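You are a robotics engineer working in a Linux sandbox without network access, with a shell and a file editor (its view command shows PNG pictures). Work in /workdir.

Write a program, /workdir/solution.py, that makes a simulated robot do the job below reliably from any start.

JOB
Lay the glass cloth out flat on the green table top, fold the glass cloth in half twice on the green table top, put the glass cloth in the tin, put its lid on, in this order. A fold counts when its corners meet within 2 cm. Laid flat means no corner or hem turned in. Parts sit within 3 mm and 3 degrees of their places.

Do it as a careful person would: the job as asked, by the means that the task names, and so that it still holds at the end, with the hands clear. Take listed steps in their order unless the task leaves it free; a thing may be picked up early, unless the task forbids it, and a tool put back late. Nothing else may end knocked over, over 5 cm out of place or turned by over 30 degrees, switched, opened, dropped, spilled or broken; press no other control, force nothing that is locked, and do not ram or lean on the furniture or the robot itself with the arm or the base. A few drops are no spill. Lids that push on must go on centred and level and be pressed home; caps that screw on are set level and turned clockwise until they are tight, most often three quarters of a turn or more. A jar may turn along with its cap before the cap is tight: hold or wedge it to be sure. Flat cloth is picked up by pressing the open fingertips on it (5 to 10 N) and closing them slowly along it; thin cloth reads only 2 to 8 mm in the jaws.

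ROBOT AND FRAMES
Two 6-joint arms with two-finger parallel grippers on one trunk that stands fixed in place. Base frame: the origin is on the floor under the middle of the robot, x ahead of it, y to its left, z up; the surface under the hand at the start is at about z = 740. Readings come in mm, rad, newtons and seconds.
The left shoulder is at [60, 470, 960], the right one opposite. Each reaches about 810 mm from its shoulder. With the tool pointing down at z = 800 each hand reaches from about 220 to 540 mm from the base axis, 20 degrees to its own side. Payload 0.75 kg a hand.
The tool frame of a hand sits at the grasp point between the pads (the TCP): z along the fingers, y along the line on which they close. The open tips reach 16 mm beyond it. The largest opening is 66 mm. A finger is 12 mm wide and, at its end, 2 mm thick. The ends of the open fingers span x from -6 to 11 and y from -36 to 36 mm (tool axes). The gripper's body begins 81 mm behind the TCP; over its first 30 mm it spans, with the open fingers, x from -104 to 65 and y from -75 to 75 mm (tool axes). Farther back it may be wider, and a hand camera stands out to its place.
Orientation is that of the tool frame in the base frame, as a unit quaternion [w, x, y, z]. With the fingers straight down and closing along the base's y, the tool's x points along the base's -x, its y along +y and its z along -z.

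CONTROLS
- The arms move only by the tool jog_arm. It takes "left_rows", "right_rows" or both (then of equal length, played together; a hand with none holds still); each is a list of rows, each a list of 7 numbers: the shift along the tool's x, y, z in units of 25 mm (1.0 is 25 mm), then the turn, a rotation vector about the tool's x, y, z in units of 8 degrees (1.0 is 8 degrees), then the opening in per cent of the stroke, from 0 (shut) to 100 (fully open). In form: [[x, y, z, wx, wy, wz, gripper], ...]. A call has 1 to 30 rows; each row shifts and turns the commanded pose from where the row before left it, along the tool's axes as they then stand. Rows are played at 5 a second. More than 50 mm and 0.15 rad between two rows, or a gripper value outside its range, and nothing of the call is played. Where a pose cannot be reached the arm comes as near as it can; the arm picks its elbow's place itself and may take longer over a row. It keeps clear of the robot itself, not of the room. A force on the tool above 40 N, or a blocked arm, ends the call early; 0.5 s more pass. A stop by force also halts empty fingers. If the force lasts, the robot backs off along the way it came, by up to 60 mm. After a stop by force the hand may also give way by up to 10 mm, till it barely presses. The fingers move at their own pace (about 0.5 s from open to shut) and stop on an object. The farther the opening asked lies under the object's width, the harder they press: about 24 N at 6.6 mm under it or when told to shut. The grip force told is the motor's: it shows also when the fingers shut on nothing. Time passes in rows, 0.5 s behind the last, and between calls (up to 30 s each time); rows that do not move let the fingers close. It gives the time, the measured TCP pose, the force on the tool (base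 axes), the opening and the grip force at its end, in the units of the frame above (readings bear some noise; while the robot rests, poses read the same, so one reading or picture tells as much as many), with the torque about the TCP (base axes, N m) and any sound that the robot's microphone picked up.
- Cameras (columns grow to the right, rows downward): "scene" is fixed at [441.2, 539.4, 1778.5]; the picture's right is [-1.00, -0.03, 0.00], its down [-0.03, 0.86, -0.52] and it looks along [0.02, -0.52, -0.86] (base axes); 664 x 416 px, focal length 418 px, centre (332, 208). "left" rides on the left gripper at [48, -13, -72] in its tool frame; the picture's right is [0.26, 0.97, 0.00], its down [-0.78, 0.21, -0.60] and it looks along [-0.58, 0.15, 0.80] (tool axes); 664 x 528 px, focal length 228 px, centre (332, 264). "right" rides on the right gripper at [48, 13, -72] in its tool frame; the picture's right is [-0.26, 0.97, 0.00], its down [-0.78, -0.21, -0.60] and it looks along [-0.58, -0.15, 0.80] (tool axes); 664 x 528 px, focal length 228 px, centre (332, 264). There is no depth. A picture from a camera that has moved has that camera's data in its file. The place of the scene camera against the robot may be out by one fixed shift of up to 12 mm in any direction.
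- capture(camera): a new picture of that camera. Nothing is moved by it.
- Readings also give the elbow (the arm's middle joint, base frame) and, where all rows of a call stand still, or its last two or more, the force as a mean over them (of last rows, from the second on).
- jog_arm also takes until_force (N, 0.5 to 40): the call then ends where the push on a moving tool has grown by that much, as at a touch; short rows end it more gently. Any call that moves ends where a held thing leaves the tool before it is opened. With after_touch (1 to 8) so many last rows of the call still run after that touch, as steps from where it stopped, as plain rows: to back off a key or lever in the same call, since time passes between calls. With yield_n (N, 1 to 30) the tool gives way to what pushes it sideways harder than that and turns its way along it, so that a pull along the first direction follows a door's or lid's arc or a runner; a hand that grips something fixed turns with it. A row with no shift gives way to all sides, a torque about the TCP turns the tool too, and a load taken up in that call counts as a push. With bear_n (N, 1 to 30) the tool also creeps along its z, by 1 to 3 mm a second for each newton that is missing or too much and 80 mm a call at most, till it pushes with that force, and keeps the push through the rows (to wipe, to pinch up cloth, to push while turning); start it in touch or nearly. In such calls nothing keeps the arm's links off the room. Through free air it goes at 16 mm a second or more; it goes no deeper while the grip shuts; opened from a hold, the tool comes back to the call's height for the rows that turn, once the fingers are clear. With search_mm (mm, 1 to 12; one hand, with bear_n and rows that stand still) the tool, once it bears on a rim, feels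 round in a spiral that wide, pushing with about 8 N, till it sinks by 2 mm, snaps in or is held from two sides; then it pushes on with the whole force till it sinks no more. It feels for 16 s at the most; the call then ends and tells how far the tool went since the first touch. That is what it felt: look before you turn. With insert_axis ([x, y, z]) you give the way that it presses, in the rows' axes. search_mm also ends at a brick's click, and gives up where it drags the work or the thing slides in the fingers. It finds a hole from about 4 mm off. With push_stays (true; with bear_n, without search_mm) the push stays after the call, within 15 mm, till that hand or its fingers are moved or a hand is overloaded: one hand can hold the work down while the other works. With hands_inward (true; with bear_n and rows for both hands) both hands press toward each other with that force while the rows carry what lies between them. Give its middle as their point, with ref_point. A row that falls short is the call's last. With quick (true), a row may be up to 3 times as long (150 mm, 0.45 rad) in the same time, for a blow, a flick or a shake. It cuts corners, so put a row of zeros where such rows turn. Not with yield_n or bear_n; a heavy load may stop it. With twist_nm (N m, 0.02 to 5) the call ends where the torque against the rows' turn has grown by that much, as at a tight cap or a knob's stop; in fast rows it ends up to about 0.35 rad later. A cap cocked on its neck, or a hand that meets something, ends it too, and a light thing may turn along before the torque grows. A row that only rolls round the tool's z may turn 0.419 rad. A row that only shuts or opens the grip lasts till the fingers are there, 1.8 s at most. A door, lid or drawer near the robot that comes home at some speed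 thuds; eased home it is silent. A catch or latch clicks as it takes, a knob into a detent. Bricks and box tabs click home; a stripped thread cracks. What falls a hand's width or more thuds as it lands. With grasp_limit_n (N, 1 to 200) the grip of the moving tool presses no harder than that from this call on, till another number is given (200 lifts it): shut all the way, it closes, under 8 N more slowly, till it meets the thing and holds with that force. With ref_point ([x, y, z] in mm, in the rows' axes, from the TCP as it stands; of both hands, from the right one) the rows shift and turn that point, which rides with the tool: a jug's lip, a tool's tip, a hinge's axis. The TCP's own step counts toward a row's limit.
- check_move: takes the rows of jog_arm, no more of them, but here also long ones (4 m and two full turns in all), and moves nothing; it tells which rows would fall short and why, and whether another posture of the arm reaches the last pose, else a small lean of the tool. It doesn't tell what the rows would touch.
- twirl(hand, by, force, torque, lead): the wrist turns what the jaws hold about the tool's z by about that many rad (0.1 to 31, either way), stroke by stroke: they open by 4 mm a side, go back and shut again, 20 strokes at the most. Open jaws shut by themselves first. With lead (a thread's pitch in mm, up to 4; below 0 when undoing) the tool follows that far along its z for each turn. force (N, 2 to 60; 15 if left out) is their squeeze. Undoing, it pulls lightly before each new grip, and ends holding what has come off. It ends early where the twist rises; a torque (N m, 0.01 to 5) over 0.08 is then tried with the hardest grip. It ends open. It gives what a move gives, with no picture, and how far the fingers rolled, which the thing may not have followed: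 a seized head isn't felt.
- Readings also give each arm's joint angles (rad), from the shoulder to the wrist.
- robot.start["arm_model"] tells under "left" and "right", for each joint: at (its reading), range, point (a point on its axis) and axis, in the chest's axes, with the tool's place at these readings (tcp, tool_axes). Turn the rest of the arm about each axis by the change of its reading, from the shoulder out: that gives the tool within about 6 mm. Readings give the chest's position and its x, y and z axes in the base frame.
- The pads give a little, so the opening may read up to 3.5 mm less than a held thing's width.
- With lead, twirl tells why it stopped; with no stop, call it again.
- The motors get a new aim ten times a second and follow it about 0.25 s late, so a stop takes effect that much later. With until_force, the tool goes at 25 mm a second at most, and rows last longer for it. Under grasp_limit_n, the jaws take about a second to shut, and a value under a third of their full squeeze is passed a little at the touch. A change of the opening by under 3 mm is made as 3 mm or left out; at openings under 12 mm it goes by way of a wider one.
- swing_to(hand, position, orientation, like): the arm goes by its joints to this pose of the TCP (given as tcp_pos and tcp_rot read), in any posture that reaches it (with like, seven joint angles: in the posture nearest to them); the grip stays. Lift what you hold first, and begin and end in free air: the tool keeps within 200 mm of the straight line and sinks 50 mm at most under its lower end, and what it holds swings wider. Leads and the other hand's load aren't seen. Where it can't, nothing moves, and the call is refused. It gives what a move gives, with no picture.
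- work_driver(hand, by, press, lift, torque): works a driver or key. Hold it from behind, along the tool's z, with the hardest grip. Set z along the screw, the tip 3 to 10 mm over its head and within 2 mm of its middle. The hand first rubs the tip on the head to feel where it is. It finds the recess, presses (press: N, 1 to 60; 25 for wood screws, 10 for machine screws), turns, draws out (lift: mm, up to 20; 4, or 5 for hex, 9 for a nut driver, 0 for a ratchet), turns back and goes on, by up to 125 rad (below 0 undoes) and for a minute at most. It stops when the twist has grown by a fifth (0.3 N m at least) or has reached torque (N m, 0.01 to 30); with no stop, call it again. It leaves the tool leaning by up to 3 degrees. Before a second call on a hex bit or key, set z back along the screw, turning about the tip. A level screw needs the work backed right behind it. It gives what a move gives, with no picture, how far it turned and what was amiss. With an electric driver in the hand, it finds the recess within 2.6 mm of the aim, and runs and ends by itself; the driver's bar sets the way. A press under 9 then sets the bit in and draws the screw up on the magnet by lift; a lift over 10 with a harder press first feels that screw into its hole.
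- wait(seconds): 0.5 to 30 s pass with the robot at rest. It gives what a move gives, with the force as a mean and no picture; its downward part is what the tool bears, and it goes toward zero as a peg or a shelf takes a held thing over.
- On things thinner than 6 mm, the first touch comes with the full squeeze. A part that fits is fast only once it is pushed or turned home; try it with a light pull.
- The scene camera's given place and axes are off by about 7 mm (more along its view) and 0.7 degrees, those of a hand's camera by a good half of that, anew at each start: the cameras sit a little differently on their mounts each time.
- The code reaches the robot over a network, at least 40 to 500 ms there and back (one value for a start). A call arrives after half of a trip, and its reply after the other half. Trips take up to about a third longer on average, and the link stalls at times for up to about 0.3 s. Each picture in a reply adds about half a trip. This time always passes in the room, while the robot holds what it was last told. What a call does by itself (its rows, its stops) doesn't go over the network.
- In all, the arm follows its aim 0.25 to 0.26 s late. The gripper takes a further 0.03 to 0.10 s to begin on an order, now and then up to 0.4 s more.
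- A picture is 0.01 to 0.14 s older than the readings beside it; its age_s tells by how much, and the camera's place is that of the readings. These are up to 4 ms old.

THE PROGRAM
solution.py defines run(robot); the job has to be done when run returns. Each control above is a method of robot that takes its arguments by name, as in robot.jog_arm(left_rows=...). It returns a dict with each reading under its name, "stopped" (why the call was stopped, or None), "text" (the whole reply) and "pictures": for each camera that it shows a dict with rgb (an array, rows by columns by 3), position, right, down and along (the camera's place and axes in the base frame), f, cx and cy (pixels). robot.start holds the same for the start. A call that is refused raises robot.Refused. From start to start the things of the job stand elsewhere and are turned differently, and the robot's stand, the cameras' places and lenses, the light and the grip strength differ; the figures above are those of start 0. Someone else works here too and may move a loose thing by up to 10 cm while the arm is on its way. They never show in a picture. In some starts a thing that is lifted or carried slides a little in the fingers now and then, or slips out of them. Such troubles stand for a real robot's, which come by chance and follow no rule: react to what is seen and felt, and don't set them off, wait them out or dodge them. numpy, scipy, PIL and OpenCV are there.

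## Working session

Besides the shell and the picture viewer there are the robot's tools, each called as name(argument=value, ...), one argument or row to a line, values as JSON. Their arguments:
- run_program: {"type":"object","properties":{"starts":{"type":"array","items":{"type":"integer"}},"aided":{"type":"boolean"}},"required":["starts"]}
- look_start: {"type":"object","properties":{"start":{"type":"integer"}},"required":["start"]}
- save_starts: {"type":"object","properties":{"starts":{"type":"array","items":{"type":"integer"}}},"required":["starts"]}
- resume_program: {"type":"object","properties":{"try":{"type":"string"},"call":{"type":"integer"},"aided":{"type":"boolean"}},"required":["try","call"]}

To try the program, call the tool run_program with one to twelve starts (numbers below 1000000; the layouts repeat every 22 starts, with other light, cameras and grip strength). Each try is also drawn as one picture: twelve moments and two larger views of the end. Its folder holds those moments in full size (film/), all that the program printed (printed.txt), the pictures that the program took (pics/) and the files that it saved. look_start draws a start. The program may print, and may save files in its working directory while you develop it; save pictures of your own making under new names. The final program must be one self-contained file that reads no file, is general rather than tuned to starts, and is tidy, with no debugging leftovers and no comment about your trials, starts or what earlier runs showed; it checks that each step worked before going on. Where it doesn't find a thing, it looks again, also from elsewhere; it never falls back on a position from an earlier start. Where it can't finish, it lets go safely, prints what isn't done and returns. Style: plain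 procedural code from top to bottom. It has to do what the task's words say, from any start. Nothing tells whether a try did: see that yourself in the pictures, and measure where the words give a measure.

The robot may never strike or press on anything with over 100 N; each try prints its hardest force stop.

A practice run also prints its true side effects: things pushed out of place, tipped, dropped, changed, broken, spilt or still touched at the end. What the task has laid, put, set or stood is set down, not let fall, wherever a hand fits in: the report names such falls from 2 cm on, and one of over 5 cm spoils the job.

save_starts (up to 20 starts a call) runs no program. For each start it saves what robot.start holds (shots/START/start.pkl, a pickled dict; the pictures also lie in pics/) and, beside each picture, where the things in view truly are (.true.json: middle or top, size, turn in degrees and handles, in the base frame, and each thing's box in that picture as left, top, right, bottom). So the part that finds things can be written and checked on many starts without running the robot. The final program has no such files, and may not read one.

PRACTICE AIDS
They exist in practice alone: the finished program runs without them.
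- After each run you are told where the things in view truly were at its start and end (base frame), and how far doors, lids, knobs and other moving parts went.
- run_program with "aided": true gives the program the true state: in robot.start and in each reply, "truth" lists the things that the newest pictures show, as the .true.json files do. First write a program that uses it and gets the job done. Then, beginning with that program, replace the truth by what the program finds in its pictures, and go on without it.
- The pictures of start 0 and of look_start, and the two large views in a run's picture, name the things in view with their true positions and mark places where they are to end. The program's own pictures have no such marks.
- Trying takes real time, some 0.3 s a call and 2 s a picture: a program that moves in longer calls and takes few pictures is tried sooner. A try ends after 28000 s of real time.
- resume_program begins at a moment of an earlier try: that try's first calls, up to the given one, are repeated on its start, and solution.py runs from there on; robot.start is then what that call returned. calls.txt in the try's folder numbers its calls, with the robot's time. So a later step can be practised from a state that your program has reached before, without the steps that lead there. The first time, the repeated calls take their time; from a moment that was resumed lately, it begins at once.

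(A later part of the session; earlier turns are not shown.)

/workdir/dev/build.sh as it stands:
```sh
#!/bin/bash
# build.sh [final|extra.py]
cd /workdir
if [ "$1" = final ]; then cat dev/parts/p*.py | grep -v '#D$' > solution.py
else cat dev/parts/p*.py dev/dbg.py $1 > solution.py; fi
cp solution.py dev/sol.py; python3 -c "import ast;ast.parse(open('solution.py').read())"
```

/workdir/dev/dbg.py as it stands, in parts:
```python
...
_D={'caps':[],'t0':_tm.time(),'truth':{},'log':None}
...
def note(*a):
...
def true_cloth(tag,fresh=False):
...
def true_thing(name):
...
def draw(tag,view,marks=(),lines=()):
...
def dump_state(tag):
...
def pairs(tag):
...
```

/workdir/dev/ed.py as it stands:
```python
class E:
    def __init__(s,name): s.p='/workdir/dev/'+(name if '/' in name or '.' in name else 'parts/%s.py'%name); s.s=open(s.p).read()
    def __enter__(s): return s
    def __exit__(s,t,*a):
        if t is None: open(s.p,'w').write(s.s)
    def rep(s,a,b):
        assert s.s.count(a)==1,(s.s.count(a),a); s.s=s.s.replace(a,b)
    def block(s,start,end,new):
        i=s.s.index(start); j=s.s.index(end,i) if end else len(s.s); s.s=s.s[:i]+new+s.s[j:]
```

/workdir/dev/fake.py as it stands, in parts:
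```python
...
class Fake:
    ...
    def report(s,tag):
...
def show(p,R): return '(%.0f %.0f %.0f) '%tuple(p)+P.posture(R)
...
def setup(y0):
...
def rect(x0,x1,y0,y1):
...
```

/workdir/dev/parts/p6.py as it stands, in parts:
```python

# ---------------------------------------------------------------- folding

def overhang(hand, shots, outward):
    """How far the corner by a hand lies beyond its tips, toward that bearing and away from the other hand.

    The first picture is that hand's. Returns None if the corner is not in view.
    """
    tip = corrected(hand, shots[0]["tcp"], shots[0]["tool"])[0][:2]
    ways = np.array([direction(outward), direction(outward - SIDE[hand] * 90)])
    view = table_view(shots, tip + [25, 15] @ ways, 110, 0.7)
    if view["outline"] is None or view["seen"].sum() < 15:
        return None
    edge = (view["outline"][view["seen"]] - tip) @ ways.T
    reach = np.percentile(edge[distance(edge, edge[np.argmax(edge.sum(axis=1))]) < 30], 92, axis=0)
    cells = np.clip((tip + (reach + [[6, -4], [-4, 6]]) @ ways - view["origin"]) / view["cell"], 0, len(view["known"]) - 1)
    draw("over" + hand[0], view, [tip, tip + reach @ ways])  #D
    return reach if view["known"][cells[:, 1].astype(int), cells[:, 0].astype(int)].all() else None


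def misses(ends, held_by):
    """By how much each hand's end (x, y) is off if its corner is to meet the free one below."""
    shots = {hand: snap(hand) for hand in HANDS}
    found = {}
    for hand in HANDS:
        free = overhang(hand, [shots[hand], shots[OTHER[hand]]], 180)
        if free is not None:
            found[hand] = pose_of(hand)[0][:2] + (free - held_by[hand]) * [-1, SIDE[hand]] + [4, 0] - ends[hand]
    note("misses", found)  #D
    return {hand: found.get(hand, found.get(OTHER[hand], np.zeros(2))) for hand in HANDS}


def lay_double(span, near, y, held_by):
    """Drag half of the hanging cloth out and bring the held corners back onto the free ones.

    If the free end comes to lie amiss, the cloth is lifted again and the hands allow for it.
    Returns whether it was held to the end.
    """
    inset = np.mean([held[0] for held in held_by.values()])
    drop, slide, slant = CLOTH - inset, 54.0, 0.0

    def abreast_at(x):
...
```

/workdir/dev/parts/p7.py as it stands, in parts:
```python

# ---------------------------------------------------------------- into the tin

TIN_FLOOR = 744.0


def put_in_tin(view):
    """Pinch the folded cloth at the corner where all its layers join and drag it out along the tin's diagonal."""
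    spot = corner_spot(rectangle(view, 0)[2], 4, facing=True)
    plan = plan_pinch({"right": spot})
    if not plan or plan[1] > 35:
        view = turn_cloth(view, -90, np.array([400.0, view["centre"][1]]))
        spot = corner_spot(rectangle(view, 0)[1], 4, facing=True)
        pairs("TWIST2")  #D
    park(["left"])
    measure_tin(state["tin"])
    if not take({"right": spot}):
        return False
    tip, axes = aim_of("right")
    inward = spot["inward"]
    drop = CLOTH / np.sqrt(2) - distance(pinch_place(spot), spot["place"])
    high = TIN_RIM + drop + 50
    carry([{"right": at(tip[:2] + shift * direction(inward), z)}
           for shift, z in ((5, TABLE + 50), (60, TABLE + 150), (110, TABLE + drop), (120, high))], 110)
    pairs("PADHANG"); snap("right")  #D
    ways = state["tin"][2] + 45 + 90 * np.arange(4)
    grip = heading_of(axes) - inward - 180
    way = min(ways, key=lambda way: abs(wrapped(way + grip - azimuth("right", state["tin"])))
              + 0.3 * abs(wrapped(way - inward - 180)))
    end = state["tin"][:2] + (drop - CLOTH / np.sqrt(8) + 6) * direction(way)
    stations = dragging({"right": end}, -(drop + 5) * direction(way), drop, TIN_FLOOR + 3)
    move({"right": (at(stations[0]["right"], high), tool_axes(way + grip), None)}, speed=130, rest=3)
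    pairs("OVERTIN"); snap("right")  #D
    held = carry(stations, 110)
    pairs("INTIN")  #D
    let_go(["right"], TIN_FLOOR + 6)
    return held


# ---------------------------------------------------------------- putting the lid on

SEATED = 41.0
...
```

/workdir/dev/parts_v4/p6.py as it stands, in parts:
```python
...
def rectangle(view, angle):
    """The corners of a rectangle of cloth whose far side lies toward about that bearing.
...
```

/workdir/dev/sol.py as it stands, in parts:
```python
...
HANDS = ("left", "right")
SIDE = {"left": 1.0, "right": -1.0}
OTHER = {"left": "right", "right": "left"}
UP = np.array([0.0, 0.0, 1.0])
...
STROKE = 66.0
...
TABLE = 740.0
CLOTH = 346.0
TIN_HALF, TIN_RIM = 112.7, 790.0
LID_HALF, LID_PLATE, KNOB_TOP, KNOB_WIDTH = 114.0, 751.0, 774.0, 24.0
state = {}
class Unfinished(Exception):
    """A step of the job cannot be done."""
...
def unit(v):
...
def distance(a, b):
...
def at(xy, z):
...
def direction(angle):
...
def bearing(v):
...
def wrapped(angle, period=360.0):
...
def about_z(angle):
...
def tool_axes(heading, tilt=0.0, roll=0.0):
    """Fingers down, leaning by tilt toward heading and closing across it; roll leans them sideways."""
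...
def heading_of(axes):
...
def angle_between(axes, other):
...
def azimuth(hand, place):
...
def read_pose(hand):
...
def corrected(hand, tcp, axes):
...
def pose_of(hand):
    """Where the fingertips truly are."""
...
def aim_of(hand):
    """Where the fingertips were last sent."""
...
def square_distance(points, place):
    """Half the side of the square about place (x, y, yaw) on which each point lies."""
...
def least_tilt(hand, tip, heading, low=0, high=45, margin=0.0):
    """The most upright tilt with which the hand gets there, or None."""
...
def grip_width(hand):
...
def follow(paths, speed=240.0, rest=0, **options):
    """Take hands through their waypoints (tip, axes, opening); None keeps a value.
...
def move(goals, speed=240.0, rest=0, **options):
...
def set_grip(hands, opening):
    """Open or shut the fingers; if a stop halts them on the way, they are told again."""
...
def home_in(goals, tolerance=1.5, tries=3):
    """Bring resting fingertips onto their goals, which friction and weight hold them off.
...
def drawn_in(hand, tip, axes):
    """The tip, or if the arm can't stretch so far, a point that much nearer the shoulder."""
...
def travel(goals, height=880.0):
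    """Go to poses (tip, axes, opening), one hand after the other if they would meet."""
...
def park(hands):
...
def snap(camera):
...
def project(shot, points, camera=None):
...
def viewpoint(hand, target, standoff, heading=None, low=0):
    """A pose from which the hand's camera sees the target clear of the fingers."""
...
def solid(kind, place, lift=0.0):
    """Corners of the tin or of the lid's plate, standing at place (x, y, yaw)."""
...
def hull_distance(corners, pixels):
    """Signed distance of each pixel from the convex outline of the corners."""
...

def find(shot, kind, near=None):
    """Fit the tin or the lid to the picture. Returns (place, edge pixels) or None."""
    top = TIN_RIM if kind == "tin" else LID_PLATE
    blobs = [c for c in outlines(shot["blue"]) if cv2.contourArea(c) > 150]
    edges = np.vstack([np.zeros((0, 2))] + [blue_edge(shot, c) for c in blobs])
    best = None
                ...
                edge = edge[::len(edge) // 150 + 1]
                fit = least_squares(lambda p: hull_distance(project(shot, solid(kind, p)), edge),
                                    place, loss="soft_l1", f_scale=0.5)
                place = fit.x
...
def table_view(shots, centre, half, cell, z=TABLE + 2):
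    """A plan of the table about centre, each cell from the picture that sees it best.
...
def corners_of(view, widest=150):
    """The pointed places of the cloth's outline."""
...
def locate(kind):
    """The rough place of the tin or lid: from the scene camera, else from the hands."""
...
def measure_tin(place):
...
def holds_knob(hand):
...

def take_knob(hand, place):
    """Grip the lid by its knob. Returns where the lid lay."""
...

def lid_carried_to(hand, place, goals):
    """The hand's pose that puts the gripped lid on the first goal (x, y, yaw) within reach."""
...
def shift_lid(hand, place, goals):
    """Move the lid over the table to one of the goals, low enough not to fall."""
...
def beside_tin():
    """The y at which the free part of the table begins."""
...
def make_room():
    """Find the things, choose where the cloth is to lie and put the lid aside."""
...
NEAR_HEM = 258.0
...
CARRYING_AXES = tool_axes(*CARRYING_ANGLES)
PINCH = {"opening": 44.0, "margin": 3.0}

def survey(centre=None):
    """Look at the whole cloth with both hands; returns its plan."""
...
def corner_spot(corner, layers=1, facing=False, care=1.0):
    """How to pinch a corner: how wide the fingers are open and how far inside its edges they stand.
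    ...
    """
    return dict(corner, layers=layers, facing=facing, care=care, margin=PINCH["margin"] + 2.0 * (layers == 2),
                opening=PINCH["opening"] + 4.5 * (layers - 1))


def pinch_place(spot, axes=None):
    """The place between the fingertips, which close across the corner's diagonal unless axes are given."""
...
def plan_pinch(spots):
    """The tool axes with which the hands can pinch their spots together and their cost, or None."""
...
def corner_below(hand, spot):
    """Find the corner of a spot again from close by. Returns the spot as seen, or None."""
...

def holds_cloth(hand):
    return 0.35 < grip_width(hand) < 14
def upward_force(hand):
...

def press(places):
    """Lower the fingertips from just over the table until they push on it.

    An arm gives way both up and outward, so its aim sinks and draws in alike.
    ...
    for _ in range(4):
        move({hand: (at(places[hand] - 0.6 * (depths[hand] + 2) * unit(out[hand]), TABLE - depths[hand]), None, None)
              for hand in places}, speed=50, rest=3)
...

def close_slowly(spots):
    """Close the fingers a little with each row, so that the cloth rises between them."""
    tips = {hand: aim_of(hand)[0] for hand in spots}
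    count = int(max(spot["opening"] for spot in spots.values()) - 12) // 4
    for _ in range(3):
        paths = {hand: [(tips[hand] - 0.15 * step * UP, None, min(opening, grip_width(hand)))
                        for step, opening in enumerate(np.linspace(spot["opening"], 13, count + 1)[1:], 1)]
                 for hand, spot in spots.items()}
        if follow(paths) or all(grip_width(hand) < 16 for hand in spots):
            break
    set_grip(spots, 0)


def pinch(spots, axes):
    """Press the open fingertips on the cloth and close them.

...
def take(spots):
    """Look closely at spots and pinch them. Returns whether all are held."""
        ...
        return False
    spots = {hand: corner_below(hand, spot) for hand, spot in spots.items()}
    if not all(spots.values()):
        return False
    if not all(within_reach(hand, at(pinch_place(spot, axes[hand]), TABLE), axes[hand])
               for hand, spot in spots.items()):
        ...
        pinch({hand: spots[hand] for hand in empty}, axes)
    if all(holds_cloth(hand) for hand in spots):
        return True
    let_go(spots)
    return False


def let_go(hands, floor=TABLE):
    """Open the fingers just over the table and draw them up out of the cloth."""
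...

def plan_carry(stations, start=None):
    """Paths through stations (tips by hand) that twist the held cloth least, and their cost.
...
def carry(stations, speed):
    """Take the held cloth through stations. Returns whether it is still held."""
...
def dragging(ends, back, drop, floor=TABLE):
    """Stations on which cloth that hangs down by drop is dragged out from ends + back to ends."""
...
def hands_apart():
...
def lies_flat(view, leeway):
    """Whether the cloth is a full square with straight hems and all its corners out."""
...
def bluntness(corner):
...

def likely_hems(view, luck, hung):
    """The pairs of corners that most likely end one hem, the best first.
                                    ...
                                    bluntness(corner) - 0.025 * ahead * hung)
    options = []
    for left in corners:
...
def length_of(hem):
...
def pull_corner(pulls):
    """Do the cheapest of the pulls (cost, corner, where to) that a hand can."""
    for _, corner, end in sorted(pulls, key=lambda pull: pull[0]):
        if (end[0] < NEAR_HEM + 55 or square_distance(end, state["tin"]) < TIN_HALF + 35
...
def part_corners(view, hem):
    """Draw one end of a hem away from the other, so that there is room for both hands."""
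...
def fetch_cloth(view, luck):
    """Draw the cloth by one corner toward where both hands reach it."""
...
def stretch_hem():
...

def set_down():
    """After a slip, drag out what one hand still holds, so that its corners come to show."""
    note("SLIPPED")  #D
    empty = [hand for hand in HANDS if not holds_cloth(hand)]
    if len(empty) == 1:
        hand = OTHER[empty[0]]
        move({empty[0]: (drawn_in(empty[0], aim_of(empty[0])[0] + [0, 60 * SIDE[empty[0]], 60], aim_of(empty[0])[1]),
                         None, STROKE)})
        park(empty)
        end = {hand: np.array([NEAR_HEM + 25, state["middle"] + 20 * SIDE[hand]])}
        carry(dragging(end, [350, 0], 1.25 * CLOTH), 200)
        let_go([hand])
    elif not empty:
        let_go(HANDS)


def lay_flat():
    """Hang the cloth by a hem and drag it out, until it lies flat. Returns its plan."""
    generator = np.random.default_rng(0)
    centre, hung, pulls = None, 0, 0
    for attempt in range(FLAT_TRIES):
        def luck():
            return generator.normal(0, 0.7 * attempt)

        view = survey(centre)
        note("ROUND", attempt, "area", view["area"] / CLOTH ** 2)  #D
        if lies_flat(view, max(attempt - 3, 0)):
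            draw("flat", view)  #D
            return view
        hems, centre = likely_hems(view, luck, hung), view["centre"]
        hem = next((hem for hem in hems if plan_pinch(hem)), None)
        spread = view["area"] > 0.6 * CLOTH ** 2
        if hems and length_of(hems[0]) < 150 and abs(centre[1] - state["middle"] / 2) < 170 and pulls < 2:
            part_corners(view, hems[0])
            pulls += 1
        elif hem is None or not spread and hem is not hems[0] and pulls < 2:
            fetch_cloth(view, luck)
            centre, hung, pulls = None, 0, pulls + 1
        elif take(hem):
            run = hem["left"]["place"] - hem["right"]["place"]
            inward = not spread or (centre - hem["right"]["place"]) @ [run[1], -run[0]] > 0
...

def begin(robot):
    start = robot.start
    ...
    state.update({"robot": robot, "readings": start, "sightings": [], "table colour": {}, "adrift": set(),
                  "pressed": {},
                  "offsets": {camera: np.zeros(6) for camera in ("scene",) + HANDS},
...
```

```bash
cd /workdir; cp -r dev/parts dev/parts_v5; cat > /tmp/e1.py <<'E'
from ed import E
with E('p2') as e:
    e.rep('''def find(shot, kind, near=None):
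    """Fit the tin or the lid to the picture. Returns (place, edge pixels) or None."""
    top = TIN_RIM if kind == "tin" else LID_PLATE
''','''def find(shot, kind, near=None, lift=0.0):
    """Fit the tin or the lid, raised by lift, to the picture. Returns (place, edge pixels) or None."""
    top = lift + (TIN_RIM if kind == "tin" else LID_PLATE)
''')
    e.rep("project(shot, solid(kind, p)), edge),\n                                    place","project(shot, solid(kind, p, lift)), edge),\n                                    place")
with E('p4') as e:
    e.block('def take_knob','def lid_carried_to','''def take_knob(hand, place, lift=0.0):
    """Grip the lid, which lies lift over the table, by its knob. Returns where it lay."""
    for _ in range(5):
        heading, top = azimuth(hand, place), KNOB_TOP + lift
        tilt = least_tilt(hand, at(place, top), heading, margin=12)
        if tilt is None:
            raise Unfinished("the lid is out of reach")
        axes = tool_axes(heading, tilt)
        travel({hand: (at(place, top + 75), axes, STROKE)})
        found = find(snap(hand), "lid", place, lift)
        true_thing("tin lid")  #D
        if not found or np.linalg.norm(found[0][:2] - place[:2]) > 25:
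            place = found[0] if found else locate("lid")
            continue
        place = found[0]
        tip = at(place, top - 9) + 8 * axes[:, 2]
        move({hand: (tip + 8 * UP, axes, STROKE)}, speed=150)
        home_in({hand: tip}, tolerance=2.0)
        set_grip([hand], 0)
        if holds_knob(hand):
            return place
        set_grip([hand], STROKE)
        move({hand: (tip + 90 * UP, axes, STROKE)})
    raise Unfinished("the lid's knob cannot be gripped")


''')
with E('p5') as e:
    e.rep('PINCH = {"opening": 44.0, "margin": 3.0}','PINCH_BY_LAYERS = {1: (44.0, 3.0), 2: (52.0, 5.0), 4: (56.0, 3.0)}')
    e.rep('''    return dict(corner, layers=layers, facing=facing, care=care, margin=PINCH["margin"] + 2.0 * (layers == 2),
                opening=PINCH["opening"] + 4.5 * (layers - 1))
''','''    opening, margin = PINCH_BY_LAYERS[layers]
    return dict(corner, layers=layers, facing=facing, care=care, opening=opening, margin=margin)
''')
    e.block('def close_slowly','def pinch(','''def close_slowly(spots):
    """Close the fingers a little with each row, so that the cloth rises between them.

    A stop on the way takes the push off, so the hands press again before they shut.
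    """
    tips = {hand: aim_of(hand)[0] for hand in spots}
    for _ in range(3):
        count = max(int(max(grip_width(hand) for hand in spots) - 12) // 4, 1)
        if follow({hand: [(tips[hand] - 1.2 * share * UP, None, 13 + (1 - share) * max(grip_width(hand) - 13, 0))
                          for share in np.linspace(0, 1, count + 1)[1:]] for hand in spots}):
            break
    set_grip(spots, 0)


''')
    e.block('def likely_hems','    options = []','''def likely_hems(view, luck):
    """The pairs of corners that most likely end one hem, the best first.

    In a heap the corners nearest the robot lie free. After the cloth has been laid,
    the corners that hung down (far: 1, near: -1) are cleaner than those that were held.
    """
    corners, around = corners_of(view), len(view["outline"])
    heaped = view["area"] < 0.45 * CLOTH ** 2
    for corner in corners:
        ahead = corner["place"][0] - view["centre"][0]
        corner["doubt"] = luck() + failures_at(corner) + (
            0.5 * bluntness(corner) + 0.4 * ahead if heaped else bluntness(corner) - 0.025 * ahead * state["hung"])
''')
    e.rep('''def likely_hems(view, luck):''','''def failures_at(corner):
    """A cost for each time that pinching has failed there."""
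    return 20 * sum(distance(corner["place"], place) < 25 for place in state["failed"])


def likely_hems(view, luck):''')
    e.rep('''    for _, corner, end in sorted(pulls, key=lambda pull: pull[0]):''','''    for _, corner, end in sorted(pulls, key=lambda pull: pull[0] + failures_at(pull[1])):''')
    e.rep('''    spots = {hand: corner_below(hand, spot) for hand, spot in spots.items()}
    if not all(spots.values()):
        return False
''','''    seen = {hand: corner_below(hand, spot) for hand, spot in spots.items()}
    if not all(seen.values()):
        state["failed"] += [spots[hand]["place"] for hand in spots if not seen[hand]]
        return False
    spots = seen
''')
    e.rep('''    if all(holds_cloth(hand) for hand in spots):
        return True
    let_go(spots)
''','''    if all(holds_cloth(hand) for hand in spots):
        state["failed"] = []
        return True
    state["failed"] += [spots[hand]["place"] for hand in spots if not holds_cloth(hand)]
    let_go(spots)
''')
    e.block('def set_down',None,'''def set_down():
    """After a slip, put back what a hand has barely lifted, or drag it out so that its corners come to show."""
    note("SLIPPED", {hand: (pose_of(hand)[0], grip_width(hand)) for hand in HANDS})  #D
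    holding = [hand for hand in HANDS if holds_cloth(hand)]
    if len(holding) != 1:
        return let_go(holding) if holding else None
    hand, empty = holding[0], OTHER[holding[0]]
    tip, axes = aim_of(empty)
    move({empty: (drawn_in(empty, tip + [0, 60 * SIDE[empty], 60], axes), None, STROKE)})
    if aim_of(hand)[0][2] < TABLE + 170:
        carry([{hand: at(tip_in(state["pressed"][hand]), TABLE + 20)}], 120)
    else:
        park([empty])
        end = {hand: np.array([NEAR_HEM + 45, state["middle"] + 20 * SIDE[hand]])}
        carry(dragging(end, [330, 0], 1.25 * CLOTH), 200)
    let_go([hand])


def spread(view, luck):
    """One step toward a flat cloth: hang it by a hem and drag it out, or draw it to where that can be done.

    Returns about where it lies then, or None.
    """
    hems, centre = likely_hems(view, luck), view["centre"]
    hem = next((hem for hem in hems if plan_pinch(hem)), None)
    opened, may_pull = view["area"] > 0.6 * CLOTH ** 2, state["pulls"] < 2
    if hems and length_of(hems[0]) < 150 and abs(centre[1] - state["middle"] / 2) < 170 and may_pull:
        part_corners(view, hems[0])
        state["pulls"] += 1
    elif hem is None or not opened and hem is not hems[0] and may_pull:
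        fetch_cloth(view, luck)
        centre, state["hung"], state["pulls"] = None, 0, state["pulls"] + 1
    elif take(hem):
        run = hem["left"]["place"] - hem["right"]["place"]
        inward = not opened or (centre - hem["right"]["place"]) @ [run[1], -run[0]] > 0
        span = stretch_hem()
        centre = lay_out(span, inward, hem is not hems[0]) if span else set_down()
        state["hung"], state["pulls"] = 1 if inward else -1, 0
    return centre
''')
    e.rep('''def holds_cloth(hand):''','''def tip_in(shot):
    """Where over the table the fingertips were when their camera took that picture."""
    return corrected(shot["camera"], shot["tcp"], shot["tool"])[0][:2]


def holds_cloth(hand):''')
    e.rep('''def press(places):
    """Lower the fingertips from just over the table until they push on it.
''','''def press(places, floor=TABLE):
    """Lower the fingertips from just over a floor until they push on it.
''')
    e.rep("unit(out[hand]), TABLE - depths[hand])","unit(out[hand]), floor - depths[hand])")
    e.rep('''def plan_carry(''','''def slide(start, shift, floor=TABLE):
    """Press the open fingertips on the cloth at start and slide it over the floor."""
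    for hand in sorted(HANDS, key=lambda hand: -SIDE[hand] * (start[1] + shift[1] / 2)):
        heading = azimuth(hand, start)
        tilts = [least_tilt(hand, at(place, floor), heading, margin=8) for place in (start, start + shift)]
        if None not in tilts:
            park([OTHER[hand]])
            travel({hand: (at(start, floor + 90), tool_axes(heading, max(tilts)), 50)})
            move({hand: (at(start, floor + 20), None, None)}, speed=100, rest=3)
            press({hand: start}, floor)
            follow({hand: [(aim_of(hand)[0] + at(shift, 0), None, None),
                           (at(start + shift, floor + 90), None, None)]}, speed=60)
            return
    raise Unfinished("the cloth is out of reach")


def plan_carry(''')
open('/workdir/dev/parts/p6.py','w').write('''
# ---------------------------------------------------------------- folding

SECOND_ANGLE = -15.0


def ways_out(hand, angle):
    """The directions in which the hand's corner points when the cloth runs from it toward that bearing."""
    return np.array([direction(angle + 180), direction(angle + SIDE[hand] * 90)])


def corner_near(shots, expected, ways):
    """The place of the cloth's corner that points along both ways, or None if it is not in view."""
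    view = table_view(shots, expected, 100, 0.7)
    if view["outline"] is None or view["seen"].sum() < 15:
        return None
    edge = view["outline"][view["seen"]] @ ways.T
    corner = np.percentile(edge[distance(edge, edge[np.argmax(edge @ [1.4, 1])]) < 30], 92, axis=0)
    beside = ((corner + [[6, -4], [-4, 6]]) @ ways - view["origin"]) / view["cell"]
    cols, rows = np.clip(beside, 0, len(view["known"]) - 1).astype(int).T
    draw("near", view, [corner @ ways])  #D
    return corner @ ways if view["known"][rows, cols].all() else None


def overhang(hand, spot, angle):
    """How far a pinched corner lies beyond the fingertips, along each of its ways out."""
    shot, ways = state["pressed"][hand], ways_out(hand, angle)
    corner = corner_near([shot], tip_in(shot) + [20, 20] @ ways, ways)
    usual = np.full(2, distance(pinch_place(spot), spot["place"]) / np.sqrt(2))
    return usual if corner is None else np.clip(ways @ (corner - tip_in(shot)), usual - 14, usual + 14)


def lay_double(origin, angle, span, held_by, shares):
    """Drag half of the hanging cloth out from origin and bring the held corners back onto the free ones.

    If the free end comes to lie askew, the cloth is lifted again and the hands allow for it.
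    Shares tell how much each hand's corner counts. Returns whether the cloth was held to the end.
    """
    frame, sides = np.array([direction(angle), direction(angle + 90)]), np.array([1.0, -1.0])
    abreast_by, drop = sides * span / 2, CLOTH - held_by[:, 0]

    def stations(*steps):
        return [{hand: at(origin + place @ frame, TABLE + z) for hand, place, z in zip(HANDS, places, heights)}
                for places, heights in steps]

    def hanging(ahead, above):
        return np.c_[[ahead] * 2, abreast_by], drop + above + sides * slant / 2

    def free_corners(expected):
        shots = [snap(hand) for hand in HANDS]
        found = [corner_near(shots, origin + place @ frame, ways_out(hand, angle))
                 for hand, place in zip(HANDS, expected)]
        off = [frame @ (corner - origin) - place for corner, place in zip(found, expected) if corner is not None]
        note("free", [c is not None and frame @ (c - origin) for c in found], [c is not None and c for c in found])  #D
        return expected + (np.array(off) if off else 0), len(off) == 2

    def returning(ends, back, rise):
        return ends + back * (out - ends), rise * (drop - 152)

    def ends_for(corners):
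        aside = shares @ (corners[:, 1] - sides * held_by[:, 1] - abreast_by)
        return np.c_[corners[:, 0] + held_by[:, 0] + 3, aside + abreast_by]

    slant, expected = 0.0, np.c_[[70, 70], abreast_by + sides * (held_by[:, 1] + 8)]
    out = hanging(230, 0)[0]
    for attempt in range(3):
        if not (carry(stations(hanging(30, 65), hanging(0, 45)), 220)
                and carry(stations(hanging(7, 28), hanging(105, -42), hanging(230, -152)), 200)):
            return False
        corners, sure = free_corners(expected)
        aside, (skew, stretch) = (corners - expected)[:, 1].mean(), sides @ (corners - expected)
        true_cloth("out", True); note("OUT", attempt, sure, "aside", aside, "skew", skew, "stretch", stretch)  #D
        if attempt == 2 or sure and abs(aside) < 20 and abs(skew) < 10 + span / 20 and abs(stretch) < 18:
            break
        slant -= 0.9 * aside * span / drop.mean()
        carry(stations(hanging(170, -90), hanging(90, 0)), 200)
    ends = ends_for(corners)
    if not carry(stations(*(returning(ends, *step) for step in ((0.93, 0.98), (0.55, 0.72), (0.22, 0.43)))), 150):
        return False
    lag = np.array([frame @ (pose_of(hand)[0] - aim_of(hand)[0])[:2] for hand in HANDS])
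    ends = ends_for(free_corners(corners)[0])
    true_cloth("mid", True)  #D
    held = carry(stations(returning(ends - lag, 0.08, 0.23), (ends - lag, [17, 17])), 110)
    note("END", "lag", lag, "miss", np.array([frame @ (pose_of(hand)[0][:2] - origin) for hand in HANDS]) - ends); true_cloth("end", True)  #D
    return held


def fold(corners, origin, angle, doubled=None):
    """Hang the cloth by its two near corners over origin and lay it double, with the fold toward that bearing.

    The hand named by doubled has two loose corners to pinch. Returns about where the cloth lies then, or None.
    """
    spots = {hand: corner_spot(corner, 1 + (hand == doubled), True, 1 + (hand == doubled))
             for hand, corner in zip(HANDS, corners)}
    if not take(spots):
        return None
    lie = bearing(corners[0]["place"] - corners[1]["place"]) - 90
    held_by = np.array([overhang(hand, spots[hand], lie) for hand in HANDS])
    span, middle = hands_apart() - 1, (pose_of("left")[0][:2] + pose_of("right")[0][:2]) / 2
    note("HELD", held_by, "span", span, "side", corners[0]["side"]); true_cloth("taken", True); [snap(hand) for hand in HANDS]  #D
    lifting = []
    for share, z in ((0, 60), (0.1, 200), (0.3, 330), (0.65, 390)):
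        centre = middle + share * (origin + 30 * direction(angle) - middle) + (1 - share) * z / 4 * direction(lie)
        run = direction(lie + 90 + share * wrapped(angle - lie))
        lifting.append({hand: at(centre + SIDE[hand] * (span - 6) / 2 * run, TABLE + z) for hand in HANDS})
    shares = np.array([0.5 if not doubled else 0.75 if hand == doubled else 0.25 for hand in HANDS])
    if not (carry(lifting, 180) and lay_double(origin, angle, span, held_by, shares)):
        return set_down()
    let_go(HANDS, TABLE + (6 if doubled else 3))
    true_cloth("free", True); [snap(hand) for hand in HANDS]  #D
    return origin + (70 + CLOTH / 4) * direction(angle)


def first_lay():
    """Origin and bearing of the first fold: askew, so that both hands get at one end of the strip."""
    if beside_tin() < -230:
        return np.array([343.0, -122.0]), 45.0
    return np.array([304.0, beside_tin() + 322]), -33.0


def second_lay():
    """Origin and bearing of the second fold: by the tin, so that the right hand gets at the closed corner."""
    return np.array([255.0, max(beside_tin() + 187, -80.0)]), SECOND_ANGLE


def folded_corners(view, angle, length):
    """The corners of the cloth if it is half as wide as when flat and that long, else None.

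    It is such a rectangle only if its layers lie on each other.
    """
    corners = rectangle(view, angle)
    note("folded?", corners and [np.array([c[k] for c in corners]) for k in ("side", "missing", "bend")])  #D
    if corners and all(abs(corner["side"] - side - 5) < 18 and corner["missing"] < 24
                       for corner, side in zip(corners, (CLOTH / 2, length) * 2)):
        return corners
    return None


def fold_again(view, corners):
    """Fold the strip in half, or if its end is out of reach, slide it back to where it was laid."""
    origin, angle = first_lay()
    if plan_pinch({hand: corner_spot(corner, 2, True) for hand, corner in zip(HANDS, corners)}):
        return fold(corners, *second_lay(), doubled="right" if angle > 0 else "left")
    slide(view["centre"], origin + (70 + CLOTH / 4) * direction(angle) - view["centre"])
    return None
''')
open('/workdir/dev/parts/p7.py','w').write('''
# ---------------------------------------------------------------- into the tin

TIN_FLOOR = 744.0


def lay_in_tin(corner):
    """Pinch the folded cloth at the corner where all its layers join and drag it out along the tin's diagonal.

    Returns whether it got there.
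    """
    spot = corner_spot(corner, 4)
    park(["left"])
    measure_tin(state["tin"])
    if not take({"right": spot}):
        return False
    tip, axes = aim_of("right")
    drop = CLOTH / np.sqrt(2) - distance(pinch_place(spot), spot["place"])
    high = TIN_RIM + drop + 45
    if not carry([{"right": at(tip[:2] + shift * direction(spot["inward"]), z)}
                  for shift, z in ((5, TABLE + 50), (60, TABLE + 150), (110, TABLE + drop), (120, high))], 110):
        return False
    pairs("PADHANG"); snap("right")  #D
    grip = heading_of(axes) - spot["inward"] - 180
    for _ in range(3):
        tin = state["tin"]
        way = min(tin[2] + 45 + 90 * np.arange(4),
                  key=lambda way: abs(wrapped(way + grip - azimuth("right", tin)))
                  + 0.3 * abs(wrapped(way - spot["inward"] - 180)))
        end = tin[:2] + (drop - CLOTH / np.sqrt(8) + 6) * direction(way)
        stations = dragging({"right": end}, (10 - drop) * direction(way), drop, TIN_FLOOR + 3)
        move({"right": (at(stations[0]["right"], high), tool_axes(way + grip), None)}, speed=130, rest=3)
        found = find(snap("right"), "tin", tin)
        if not found or distance(found[0][:2], tin[:2]) < 12:
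            break
        state["tin"] = found[0]
    pairs("OVERTIN")  #D
    held = carry(stations, 110)
    pairs("INTIN"); snap("right")  #D
    let_go(["right"], TIN_FLOOR + 6)
    return held


def lies_in_tin():
    """Look into the tin and draw in what hangs over its rim. Returns whether the cloth is in it."""
    for _ in range(4):
        measure_tin(state["tin"])
        tin = state["tin"]
        view = table_view([snap("right")], tin, 230, 1.0, TIN_RIM)
        draw("tin", view); pairs("TIN")  #D
        if view["outline"] is None or square_distance(view["centre"], tin) > TIN_HALF:
            return False
        off_centre = square_distance(view["outline"], tin)
        note("in tin", off_centre.max(), view["area"] / CLOTH ** 2)  #D
        if off_centre.max() < TIN_HALF - 2:
            return True
        outward = unit(view["outline"][off_centre > TIN_HALF - 3].mean(axis=0) - tin[:2])
        pull = min(off_centre.max() - TIN_HALF + 30, 70)
        slide(tin[:2] + pull / 2 * outward, -pull * outward, TIN_FLOOR)
    raise Unfinished("the cloth hangs over the tin's rim")


# ---------------------------------------------------------------- putting the lid on

SEATED = 41.0


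def seen_from_above(kind, near, lift=0.0):
    """The place (x, y, yaw) and lift of the tin or lid as the right hand's camera alone has them, or None."""
    shot = snap("right")
    found = find(shot, kind, near, lift)
    true_thing("tin"); true_thing("tin lid")  #D
    if not found:
        return None

    def misfits(values):
        edge = hull_distance(project(shot, solid(kind, values, values[3])), found[1])
        return np.r_[edge, (values[3] - lift) / 8]

    fit = least_squares(misfits, np.r_[found[0], lift], loss="soft_l1", f_scale=0.5).x
    note("above", kind, fit)  #D
    return np.array([*fit[:2], near[2] + wrapped(fit[2] - near[2], 90)]), fit[3]


def lower_lid(tip, axes):
    """Bring the gripped lid down to that pose. Returns whether it has sunk into the tin.

    Each descent comes the same way and allows for what the last one missed by; the first stays over the rim.
    """
    aim, turned, aside = tip, axes, at(9 * direction(azimuth("right", tip) + 90), 0)
    for clear in (12, 0, 0, 0, 0):
        follow({"right": [(aim_of("right")[0] + 16 * UP, None, None), (aim + aside + (30 + clear) * UP, turned, None),
                          (aim + (14 + clear) * UP, None, None), (aim + clear * UP, None, None)]}, speed=70, rest=2)
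        reached, lie = pose_of("right")
        miss = tip + clear * UP - reached
        note("lowered", clear, miss, heading_of(lie) - heading_of(axes), angle_between(lie, axes), upward_force("right"))  #D
        if not holds_knob("right") or not clear and np.linalg.norm(miss[:2]) < 0.8 and abs(miss[2]) < 3:
            break
        aim = aim + np.clip(miss, [-12, -12, -4], 12)
        turned = about_z(wrapped(heading_of(axes) - heading_of(lie))) @ turned
    return holds_knob("right") and miss[2] > -5


def hand_lid_over():
    """Put the lid where the right hand gets at it. Returns its place."""
    park(HANDS)
    lid = locate("lid")
    if distance(lid[:2], meeting_place()[:2]) > 40 and lid[1] > meeting_place()[1] - 40:
        lid = shift_lid("left", lid, [meeting_place()])
        park(["left"])
    return lid


def meeting_place():
    return np.array([345.0, max(0.0, beside_tin() + LID_HALF + 22), 0.0])


def move_lid(lid, lift, goal):
    """Take the lid and set it on the tin at goal. If it does not sink in, it goes back on the table.

    Returns whether it lies on the tin.
    """
    hovered = take_knob("right", lid, lift)
    if lift:
        goal = goal + np.r_[hovered[:2] - lid[:2], wrapped(hovered[2] - lid[2], 90)]
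    lid = (seen_from_above("lid", hovered, lift) or [hovered])[0]
    start, axes = pose_of("right")
    turn = about_z(wrapped(goal[2] - lid[2], 90))
    tip = at(goal, SEATED - 1 - lift) + turn @ (start - at(lid, 0))
    if not lift:
        gap = square_distance(solid("lid", lid)[:, :2], goal).min() - TIN_HALF - 35
        beside = start + max(gap, 0) * at(unit(goal[:2] - lid[:2]), 0)
        follow({"right": [(aim_of("right")[0] + 28 * UP, None, None), (beside + 24 * UP, None, None),
                          (at(beside, tip[2] + 32), None, None), (tip + 28 * UP, turn @ axes, None)]}, speed=150)
    seated = holds_knob("right") and lower_lid(tip, turn @ axes)
    if not seated and holds_knob("right"):
        back = at(meeting_place(), start[2] - lift)
        follow({"right": [(tip + 35 * UP, None, None), (at(back, tip[2] + 35), None, None),
                          (back - 5 * UP, None, None)]}, speed=100)
    set_grip(["right"], STROKE)
    move({"right": (aim_of("right")[0] + 80 * UP, None, None)}, speed=150)
    return seated


def put_lid_on():
    """Put the lid on the tin and shift it until, seen from one and the same place, it lies where the tin stands."""
    lid = None
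    for attempt in range(7):
        if lid is None:
            lid, lift = hand_lid_over(), 0.0
            measure_tin(state["tin"])
            lookout = viewpoint("right", at(state["tin"], TIN_RIM), 380)
            move({"right": (lookout[0] - 40 * UP, *lookout[1:])})
            move({"right": lookout}, rest=2)
            tin, rim = seen_from_above("tin", state["tin"]) or (state["tin"], 0.0)
        seen = None
        if move_lid(lid, lift, tin):
            move({"right": (lookout[0] - 40 * UP, *lookout[1:])})
            move({"right": lookout}, rest=2)
            seen = seen_from_above("lid", tin, SEATED)
        lid, lift = seen and seen[0], SEATED
        note("LID", seen and (lid - tin, seen[1] - rim))  #D
        if seen and distance(lid[:2], tin[:2]) < 1.2 + 0.15 * attempt and abs(lid[2] - tin[2]) < 1.5:
            return
    raise Unfinished("the lid does not sit square on the tin")
''')
with E('p9') as e:
    e.rep('''"pressed": {},''','''"pressed": {}, "failed": [], "hung": 0, "pulls": 0,''')
    e.s+='''

def lay_fold_and_stow():
    """Look at the cloth and do what comes next for it, until it lies folded in the tin."""
    generator = np.random.default_rng(0)
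    centre, folds, spreads = None, 0, 0
    first_angle = first_lay()[1]
    for _ in range(ROUNDS):
        view = survey(centre)
        note("ROUND", folds, spreads, "area", view["area"] / CLOTH ** 2); draw("round", view); pairs("NOW"); dump_state("r%d" % _); out_of_time()  #D
        pad = folds == 2 and folded_corners(view, SECOND_ANGLE, CLOTH / 2)
        strip = folds and not pad and folded_corners(view, first_angle - 90 * np.sign(first_angle), CLOTH)
        if pad:
            state["done"], closed = 2, pad[3 if first_angle > 0 else 2]
            centre = None
            if not plan_pinch({"right": corner_spot(closed, 4)}):
                slide(view["centre"], second_lay()[0] + 158 * direction(SECOND_ANGLE) - view["centre"])
            elif lay_in_tin(closed) and lies_in_tin():
                return
        elif strip:
            centre, folds = fold_again(view, strip), 2
        elif lies_flat(view, max(spreads - 3, 0)) and can_fold(view):
            centre, folds, state["done"] = fold(rectangle(view, 0), *first_lay()), 1, 1
        else:
            centre = spread(view, lambda: generator.normal(0, 0.7 * spreads))
            folds, spreads, state["done"] = 0, spreads + 1, 0
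    raise Unfinished("the cloth does not come to lie as it should")


def let_go_safely():
    """Lower what the hands still hold until it rests, and open them."""
    for hand in HANDS:
        if state["opening"][hand] == 0:
            rest = KNOB_TOP - 22 if holds_knob(hand) else TABLE + 10
            move({hand: (at(aim_of(hand)[0], rest), None, None)}, speed=100, until_force=20)
            set_grip([hand], STROKE)
            move({hand: (aim_of(hand)[0] + 80 * UP, None, None)})


def run(robot):
    begin(robot)
    try:
        make_room()
        lay_fold_and_stow()
        state["done"] = 3
        put_lid_on()
    except (Unfinished, robot.Refused) as trouble:
        print("Not done: %s (%s)." % (", ".join(STEPS[state["done"]:]), trouble))
        note("UNFINISHED", trouble)  #D
        let_go_safely()
    park(HANDS)
    pairs("FINAL"); true_thing("tin"); true_thing("tin lid")  #D
'''
    e.rep('def begin(robot):','''STEPS = ("laying the cloth flat", "folding it twice", "putting it in the tin", "putting the lid on")
ROUNDS = 18


def begin(robot):''')
    e.rep('"pulls": 0,','"pulls": 0, "done": 0,')
with E('p6') as e:
    e.rep('''def fold_again(view, corners):''','''def can_fold(corners, layers):
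    return bool(plan_pinch({hand: corner_spot(corner, layers, True) for hand, corner in zip(HANDS, corners)}))


def fold_again(view, corners):''')
    e.rep('''    if plan_pinch({hand: corner_spot(corner, 2, True) for hand, corner in zip(HANDS, corners)}):
''','''    if can_fold(corners, 2):
''')
with E('p9') as e:
    e.rep("can_fold(view)","can_fold(rectangle(view, 0), 1)")
with E('dbg.py') as e:
    e.s+='''_D['limit']=1e9
def out_of_time():
    if state['readings']['time']>_D['limit']: raise Unfinished('debug time limit')
'''
E
PYTHONPATH=dev python3 /tmp/e1.py && echo "_D['limit']=620" > dev/x13.py && dev/build.sh dev/x13.py && cat dev/off.py
```

```text
# offline helpers
import os,sys,glob,pickle
os.environ['DLOG']='/tmp/dlog.txt'; os.environ['DPRE']='/tmp/dd/d'
os.system('rm -rf /tmp/dd /tmp/dlog.txt; mkdir -p /tmp/dd')
sys.path.insert(0,'/workdir/dev')
import numpy as np, cv2, dl
import sol as P
np.set_printoptions(suppress=True,linewidth=200,precision=1)
def reset():
    P.state.clear()
    P.state.update({'shoulder':{'left':np.array([60.,470,960]),'right':np.array([60.,-470,960])},'offsets':{c:np.zeros(6) for c in('scene','left','right')},'mount':{h:np.zeros(3) for h in P.HANDS},'mounts seen':{h:[] for h in P.HANDS},'table colour':{},'sightings':[],'adrift':set()})
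def shot(c,cal=False):
    P.state['readings']=c['read']
    s=P.prepare(c['cam'],c['pic'])
    if cal:
        P.state['offsets']=c['cal']['offsets']; P.state['mount']=dict(c['cal']['mount'])
        for k in('tin','top'):
            if c['cal'].get(k) is not None: P.state[k]=c['cal'][k]
    for t in c['truth'] or []:
        if 'centre' in t: P._D['truth'][t['name']]=t
    return s
def sheet(out,cols=6,sc=1.,pat='/tmp/dd/d*.png'):
    ims=[cv2.imread(f) for f in sorted(glob.glob(pat))]
    dl.grid([cv2.resize(i,None,fx=sc,fy=sc,interpolation=cv2.INTER_AREA)[...,::-1] for i in ims],cols,out)
```

```bash
cd /workdir; cat > /tmp/e2.py <<'E'
from ed import E
with E('p6') as e:
    e.rep('''SECOND_ANGLE = -15.0


''','''
''')
    e.rep('def lay_double(origin, angle, span, held_by, shares):','def lay_double(lay, span, held_by, shares):')
    e.rep('''Drag half of the hanging cloth out from origin and bring''','''Drag half of the hanging cloth out and bring''')
    e.rep('''    frame, sides = np.array([direction(angle), direction(angle + 90)]), np.array([1.0, -1.0])
''','''    origin, angle, landing = lay
    frame, sides = np.array([direction(angle), direction(angle + 90)]), np.array([1.0, -1.0])
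''')
    e.rep('''    def returning(ends, back, rise):
        return ends + back * (out - ends), rise * (drop - 152)
''','''    def returning(ends, short, z):
        return ends + short * np.c_[[1, 1], (abreast_by - ends[:, 1]) / 130], z * (drop - 152) / 174
''')
    e.rep('''    slant, expected = 0.0, np.c_[[70, 70], abreast_by + sides * (held_by[:, 1] + 8)]
    out = hanging(230, 0)[0]
''','''    slant, expected = 0.0, np.c_[[landing] * 2, abreast_by + sides * (held_by[:, 1] + 8)]
''')
    e.rep('''hanging(7, 28), hanging(105, -42), hanging(230, -152)), 200)):''','''hanging(7, 28), hanging(landing + 52, -42), hanging(landing + 162, -152)), 200)):''')
    e.rep('''((0.93, 0.98), (0.55, 0.72), (0.22, 0.43))''','''((108, 170), (64, 126), (26, 74))''')
    e.rep('''returning(ends - lag, 0.08, 0.23), (ends - lag, [17, 17])''','''returning(ends - lag, 9, 40), (ends - lag, [17, 17])''')
    e.rep('''def fold(corners, origin, angle, doubled=None):
    """Hang the cloth by its two near corners over origin and lay it double, with the fold toward that bearing.
''','''def fold(corners, lay, doubled=None):
    """Hang the cloth by its two near corners and lay it double.
''')
    e.rep('''    lie = bearing(corners[0]["place"] - corners[1]["place"]) - 90
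''','''    origin, angle, _ = lay
    lie = bearing(corners[0]["place"] - corners[1]["place"]) - 90
''')
    e.rep("lay_double(origin, angle, span, held_by, shares)","lay_double(lay, span, held_by, shares)")
    e.rep("    return origin + (70 + CLOTH / 4) * direction(angle)\n","    return centre_of(lay)\n")
    e.block('def first_lay','def folded_corners','')
    e.rep('''def ways_out(''','''def plan_lays():
    """For each fold: where the cloth hangs, the bearing it is dragged toward and how far on its free end lands.

    The first lies askew, so that both hands get at one end of the strip; the second
    lies by the tin, so that the right hand gets at the closed corner.
    """
    edge = beside_tin()
    first = (np.array([355.0, -112.0]), 45.0, 52.0) if edge < -230 else (np.array([319.0, edge + 312]), -33.0, 52.0)
    return first, (np.array([250.0, max(edge + 190, -80.0)]), -15.0, 80.0)


def centre_of(lay):
    origin, angle, landing = lay
    return origin + (landing + CLOTH / 4) * direction(angle)


def ways_out(''')
    e.block('def fold_again',None,'')
    e.s=e.s.rstrip()+'\n\n'
with E('p7') as e:
    e.rep('''    Returns whether it got there.''','''    Returns whether it got as far as the tin.''')
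    e.rep('''    held = carry(stations, 110)
''','''    carry(stations, 110)
''')
    e.rep('''    let_go(["right"], TIN_FLOOR + 6)
    return held''','''    let_go(["right"], TIN_FLOOR + 6)
    return True''')
    e.block('def put_lid_on',None,'''def look_down_from(lookout, kind, near, lift=0.0):
    """Go to a lookout, always by the same way, and measure the tin or lid from there."""
    tip, axes, _ = lookout
    follow({"right": [(tip + [0, 20, -40], about_z(6) @ axes, STROKE), lookout]}, rest=2)
    return seen_from_above(kind, near, lift)


def put_lid_on():
    """Put the lid on the tin and shift it until, seen from one and the same place, it lies where the tin stands."""
    lid = None
    for attempt in range(7):
        if lid is None:
            lid, lift = hand_lid_over(), 0.0
            measure_tin(state["tin"])
            lookout = viewpoint("right", at(state["tin"], TIN_RIM), 380)
            tin, rim = look_down_from(lookout, "tin", state["tin"]) or (state["tin"], 0.0)
        seen = move_lid(lid, lift, tin) and look_down_from(lookout, "lid", tin, SEATED)
        lid, lift = seen[0] if seen else None, SEATED
        note("LID", seen and (lid - tin, seen[1] - rim))  #D
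        if seen and distance(lid[:2], tin[:2]) < 1.2 + 0.15 * attempt and abs(lid[2] - tin[2]) < 1.5:
            return
    raise Unfinished("the lid does not sit square on the tin")

''')
with E('p9') as e:
    e.block('def lay_fold_and_stow','def let_go_safely','''def lay_fold_and_stow():
    """Look at the cloth and do what comes next for it, until it lies folded in the tin."""
    generator = np.random.default_rng(0)
    centre, folds, spreads = None, 0, 0
    first, second = plan_lays()
    hems_right = first[1] > 0
    for _ in range(ROUNDS):
        view = survey(centre)
        note("ROUND", folds, spreads, "area", view["area"] / CLOTH ** 2); draw("round", view); pairs("NOW"); dump_state("r%d" % _); out_of_time()  #D
        pad = folds == 2 and folded_corners(view, second[1], CLOTH / 2)
        strip = folds > 0 and folded_corners(view, first[1] + (-90 if hems_right else 90), CLOTH)
        centre = None
        if pad:
            state["done"], closed = 2, pad[3 if hems_right else 2]
            if not plan_pinch({"right": corner_spot(closed, 4)}):
                slide(view["centre"], centre_of(second) - view["centre"])
            elif lay_in_tin(closed) and lies_in_tin():
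                return
        elif strip and not can_fold(strip, 2):
            slide(view["centre"], centre_of(first) - view["centre"])
        elif strip:
            centre, folds = fold(strip, second, doubled="right" if hems_right else "left"), 2
        elif lies_flat(view, max(spreads - 3, 0)) and can_fold(rectangle(view, 0), 1):
            centre, folds, state["done"] = fold(rectangle(view, 0), first), 1, 1
        else:
            centre = spread(view, lambda: generator.normal(0, 0.7 * spreads))
            folds, spreads, state["done"] = 0, spreads + 1, 0
    raise Unfinished("the cloth does not come to lie as it should")


''')
E
PYTHONPATH=dev python3 /tmp/e2.py && dev/build.sh dev/x13.py
cat > /tmp/t5.py <<'E'
import sys,os,time; sys.path.insert(0,'/workdir/dev')
import fake, sol as S, numpy as np
from fake import *
op,ol,oc=S.pinch,S.let_go,S.carry
def pin(spots,axes):
    f.held=2.5; op(spots,axes); f.report('pinch')
def lg(h,*a):
    f.report('end'); ol(h,*a)
def ca(st,sp):
    c=S.plan_carry(st)[1]; r=oc(st,sp)
    if c>250 or f.bad or f.mingap<15: f.report('c %.0f'%c)
    return r
S.pinch,S.let_go,S.carry=pin,lg,ca; S.measure_tin=lambda *a:None; S.pairs=S.draw=S.dump_state=S.true_thing=lambda *a:None
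S.corner_near=lambda s,e,w:e
def R(c,a,l,w):
    v=rect(-l/2,l/2,-w/2,w/2); v['outline']=v['outline']@S.about_z(a)[:2,:2].T+c; v['centre']=np.array(c); return v
for y0,m in ((-35,0),(-135,-88),(65,33),(165,138)):
    f=setup(y0); S.state.update(pressed={},failed=[],hung=0,pulls=0,done=0); t=time.time(); print('==',y0)
    S.snap=lambda h:dict(camera=h,tcp=S.read_pose(h)[0],tool=S.read_pose(h)[1]) if h!='scene' else None
    S.find=lambda s,k,n=None,l=0:(n,)
    S.state['lid']=np.array([590.,y0+370,0]); a,b=S.plan_lays()
    V=iter([R([432,m],0,353,353),R(S.centre_of(a),a[1],178,353),R(S.centre_of(b),b[1],178,178)])
    S.survey=lambda c:next(V); S.lies_in_tin=lambda:True
    S.lay_fold_and_stow()
    f.held=24.; S.locate=lambda k:S.state['lid']; S.seen_from_above=lambda k,n,l=0:(n,l)
    S.put_lid_on(); S.park(S.HANDS); f.report('lid')
    print(time.time()-t)
E
python3 /tmp/t5.py
```

```text
== -35
pinch    t 12 gap 100 bad 0  (274 158 754) hd -45 tl -0 ro 0 | (274 -158 754) hd 45 tl -0 ro 0
end      t 23 gap 92 bad 0  (297 52 757) hd 0 tl -0 ro 0 | (519 -170 757) hd 90 tl -0 ro 0
pinch    t 41 gap 33 bad 0  (391 147 754) hd -90 tl 36 ro 0 | (298 48 754) hd -0 tl -0 ro 0
end      t 52 gap 37 bad 0  (366 -43 757) hd -62 tl 40 ro -10 | (331 -173 757) hd 28 tl -0 ro 0
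pinch    t 72 gap 43 bad 0  (150 200 930) hd -70 tl -0 ro 0 | (492 -74 754) hd 30 tl 8 ro 0
end      t 85 gap 199 bad 0  (150 200 930) hd -70 tl -0 ro 0 | (478 -312 754) hd 45 tl -0 ro 0
lid      t 134 gap 77 bad 0  (150 200 930) hd -70 tl -0 ro 0 | (150 -200 930) hd 70 tl -0 ro 0
3.2026045322418213
== -135
pinch    t 12 gap 99 bad 0  (274 70 754) hd -45 tl -0 ro 0 | (274 -246 754) hd 45 tl -0 ro 0
end      t 23 gap 92 bad 0  (297 52 757) hd 0 tl -0 ro 0 | (519 -170 757) hd 90 tl -0 ro 0
pinch    t 41 gap 33 bad 0  (391 147 754) hd -90 tl 36 ro 0 | (298 48 754) hd -0 tl -0 ro 0
end      t 52 gap 37 bad 0  (366 -45 757) hd -62 tl 40 ro -10 | (331 -176 757) hd 28 tl -0 ro 0
pinch    t 72 gap 43 bad 0  (150 200 930) hd -70 tl -0 ro 0 | (492 -76 754) hd 30 tl 4 ro 0
end      t 86 gap 201 bad 0  (150 200 930) hd -70 tl -0 ro 0 | (478 -412 754) hd 45 tl -0 ro 0
lid      t 137 gap 74 bad 0  (150 200 930) hd -70 tl -0 ro 0 | (150 -200 930) hd 70 tl -0 ro 0
3.199432611465454
== 65
pinch    t 12 gap 117 bad 0  (274 191 754) hd -45 tl -0 ro 0 | (271 -122 754) hd 35 tl 4 ro 0
end      t 23 gap 104 bad 0  (467 235 757) hd -77 tl -0 ro 0 | (297 -27 757) hd 3 tl -0 ro 0
pinch    t 44 gap 5 bad 0  (297 -23 754) hd 12 tl 16 ro 0 | (400 -103 754) hd 72 tl -4 ro 0
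end      t 56 gap 27 bad 0  (367 63 757) hd -55 tl 25 ro 0 | (334 -63 757) hd 5 tl 5 ro 10
pinch    t 77 gap 39 bad 0  (150 200 930) hd -70 tl -0 ro 0 | (458 -101 754) hd 120 tl -0 ro 0
end      t 89 gap 81 bad 0  (150 200 930) hd -70 tl -0 ro 0 | (342 -348 754) hd 45 tl -0 ro 0
lid      t 137 gap 53 bad 0  (150 200 930) hd -70 tl -0 ro 0 | (150 -200 930) hd 70 tl -0 ro 0
3.5151381492614746
== 165
pinch    t 14 gap 78 bad 19 ('right', array([272.1, -24.1, 733.1]), np.True_) (274 296 754) hd -45 tl -0 ro 0 | (274 -20 754) hd 45 tl -12 ro 0
end      t 25 gap 88 bad 0  (468 336 757) hd -78 tl -0 ro 0 | (296 72 757) hd 22 tl 5 ro 0
pinch    t 45 gap 4 bad 0  (297 77 754) hd 12 tl 16 ro 0 | (400 -3 754) hd 62 tl 4 ro 0
end      t 57 gap 26 bad 0  (367 162 757) hd -55 tl -0 ro 0 | (334 38 757) hd 25 tl 40 ro 0
pinch    t 77 gap 45 bad 0  (150 200 930) hd -70 tl -0 ro 0 | (448 -9 754) hd 90 tl 16 ro 0
c 13     t 89 gap 109 bad 11 ('right', array([ 485.2, -104.8, 1008.9]), np.False_) (150 200 930) hd -70 tl -0 ro 0 | (342 -248 754) hd 15 tl -0 ro 0
end      t 89 gap 999 bad 0  (150 200 930) hd -70 tl -0 ro 0 | (342 -248 754) hd 15 tl -0 ro 0
lid      t 138 gap 68 bad 0  (150 200 930) hd -70 tl -0 ro 0 | (150 -200 930) hd 70 tl -0 ro 0
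3.3187222480773926
```

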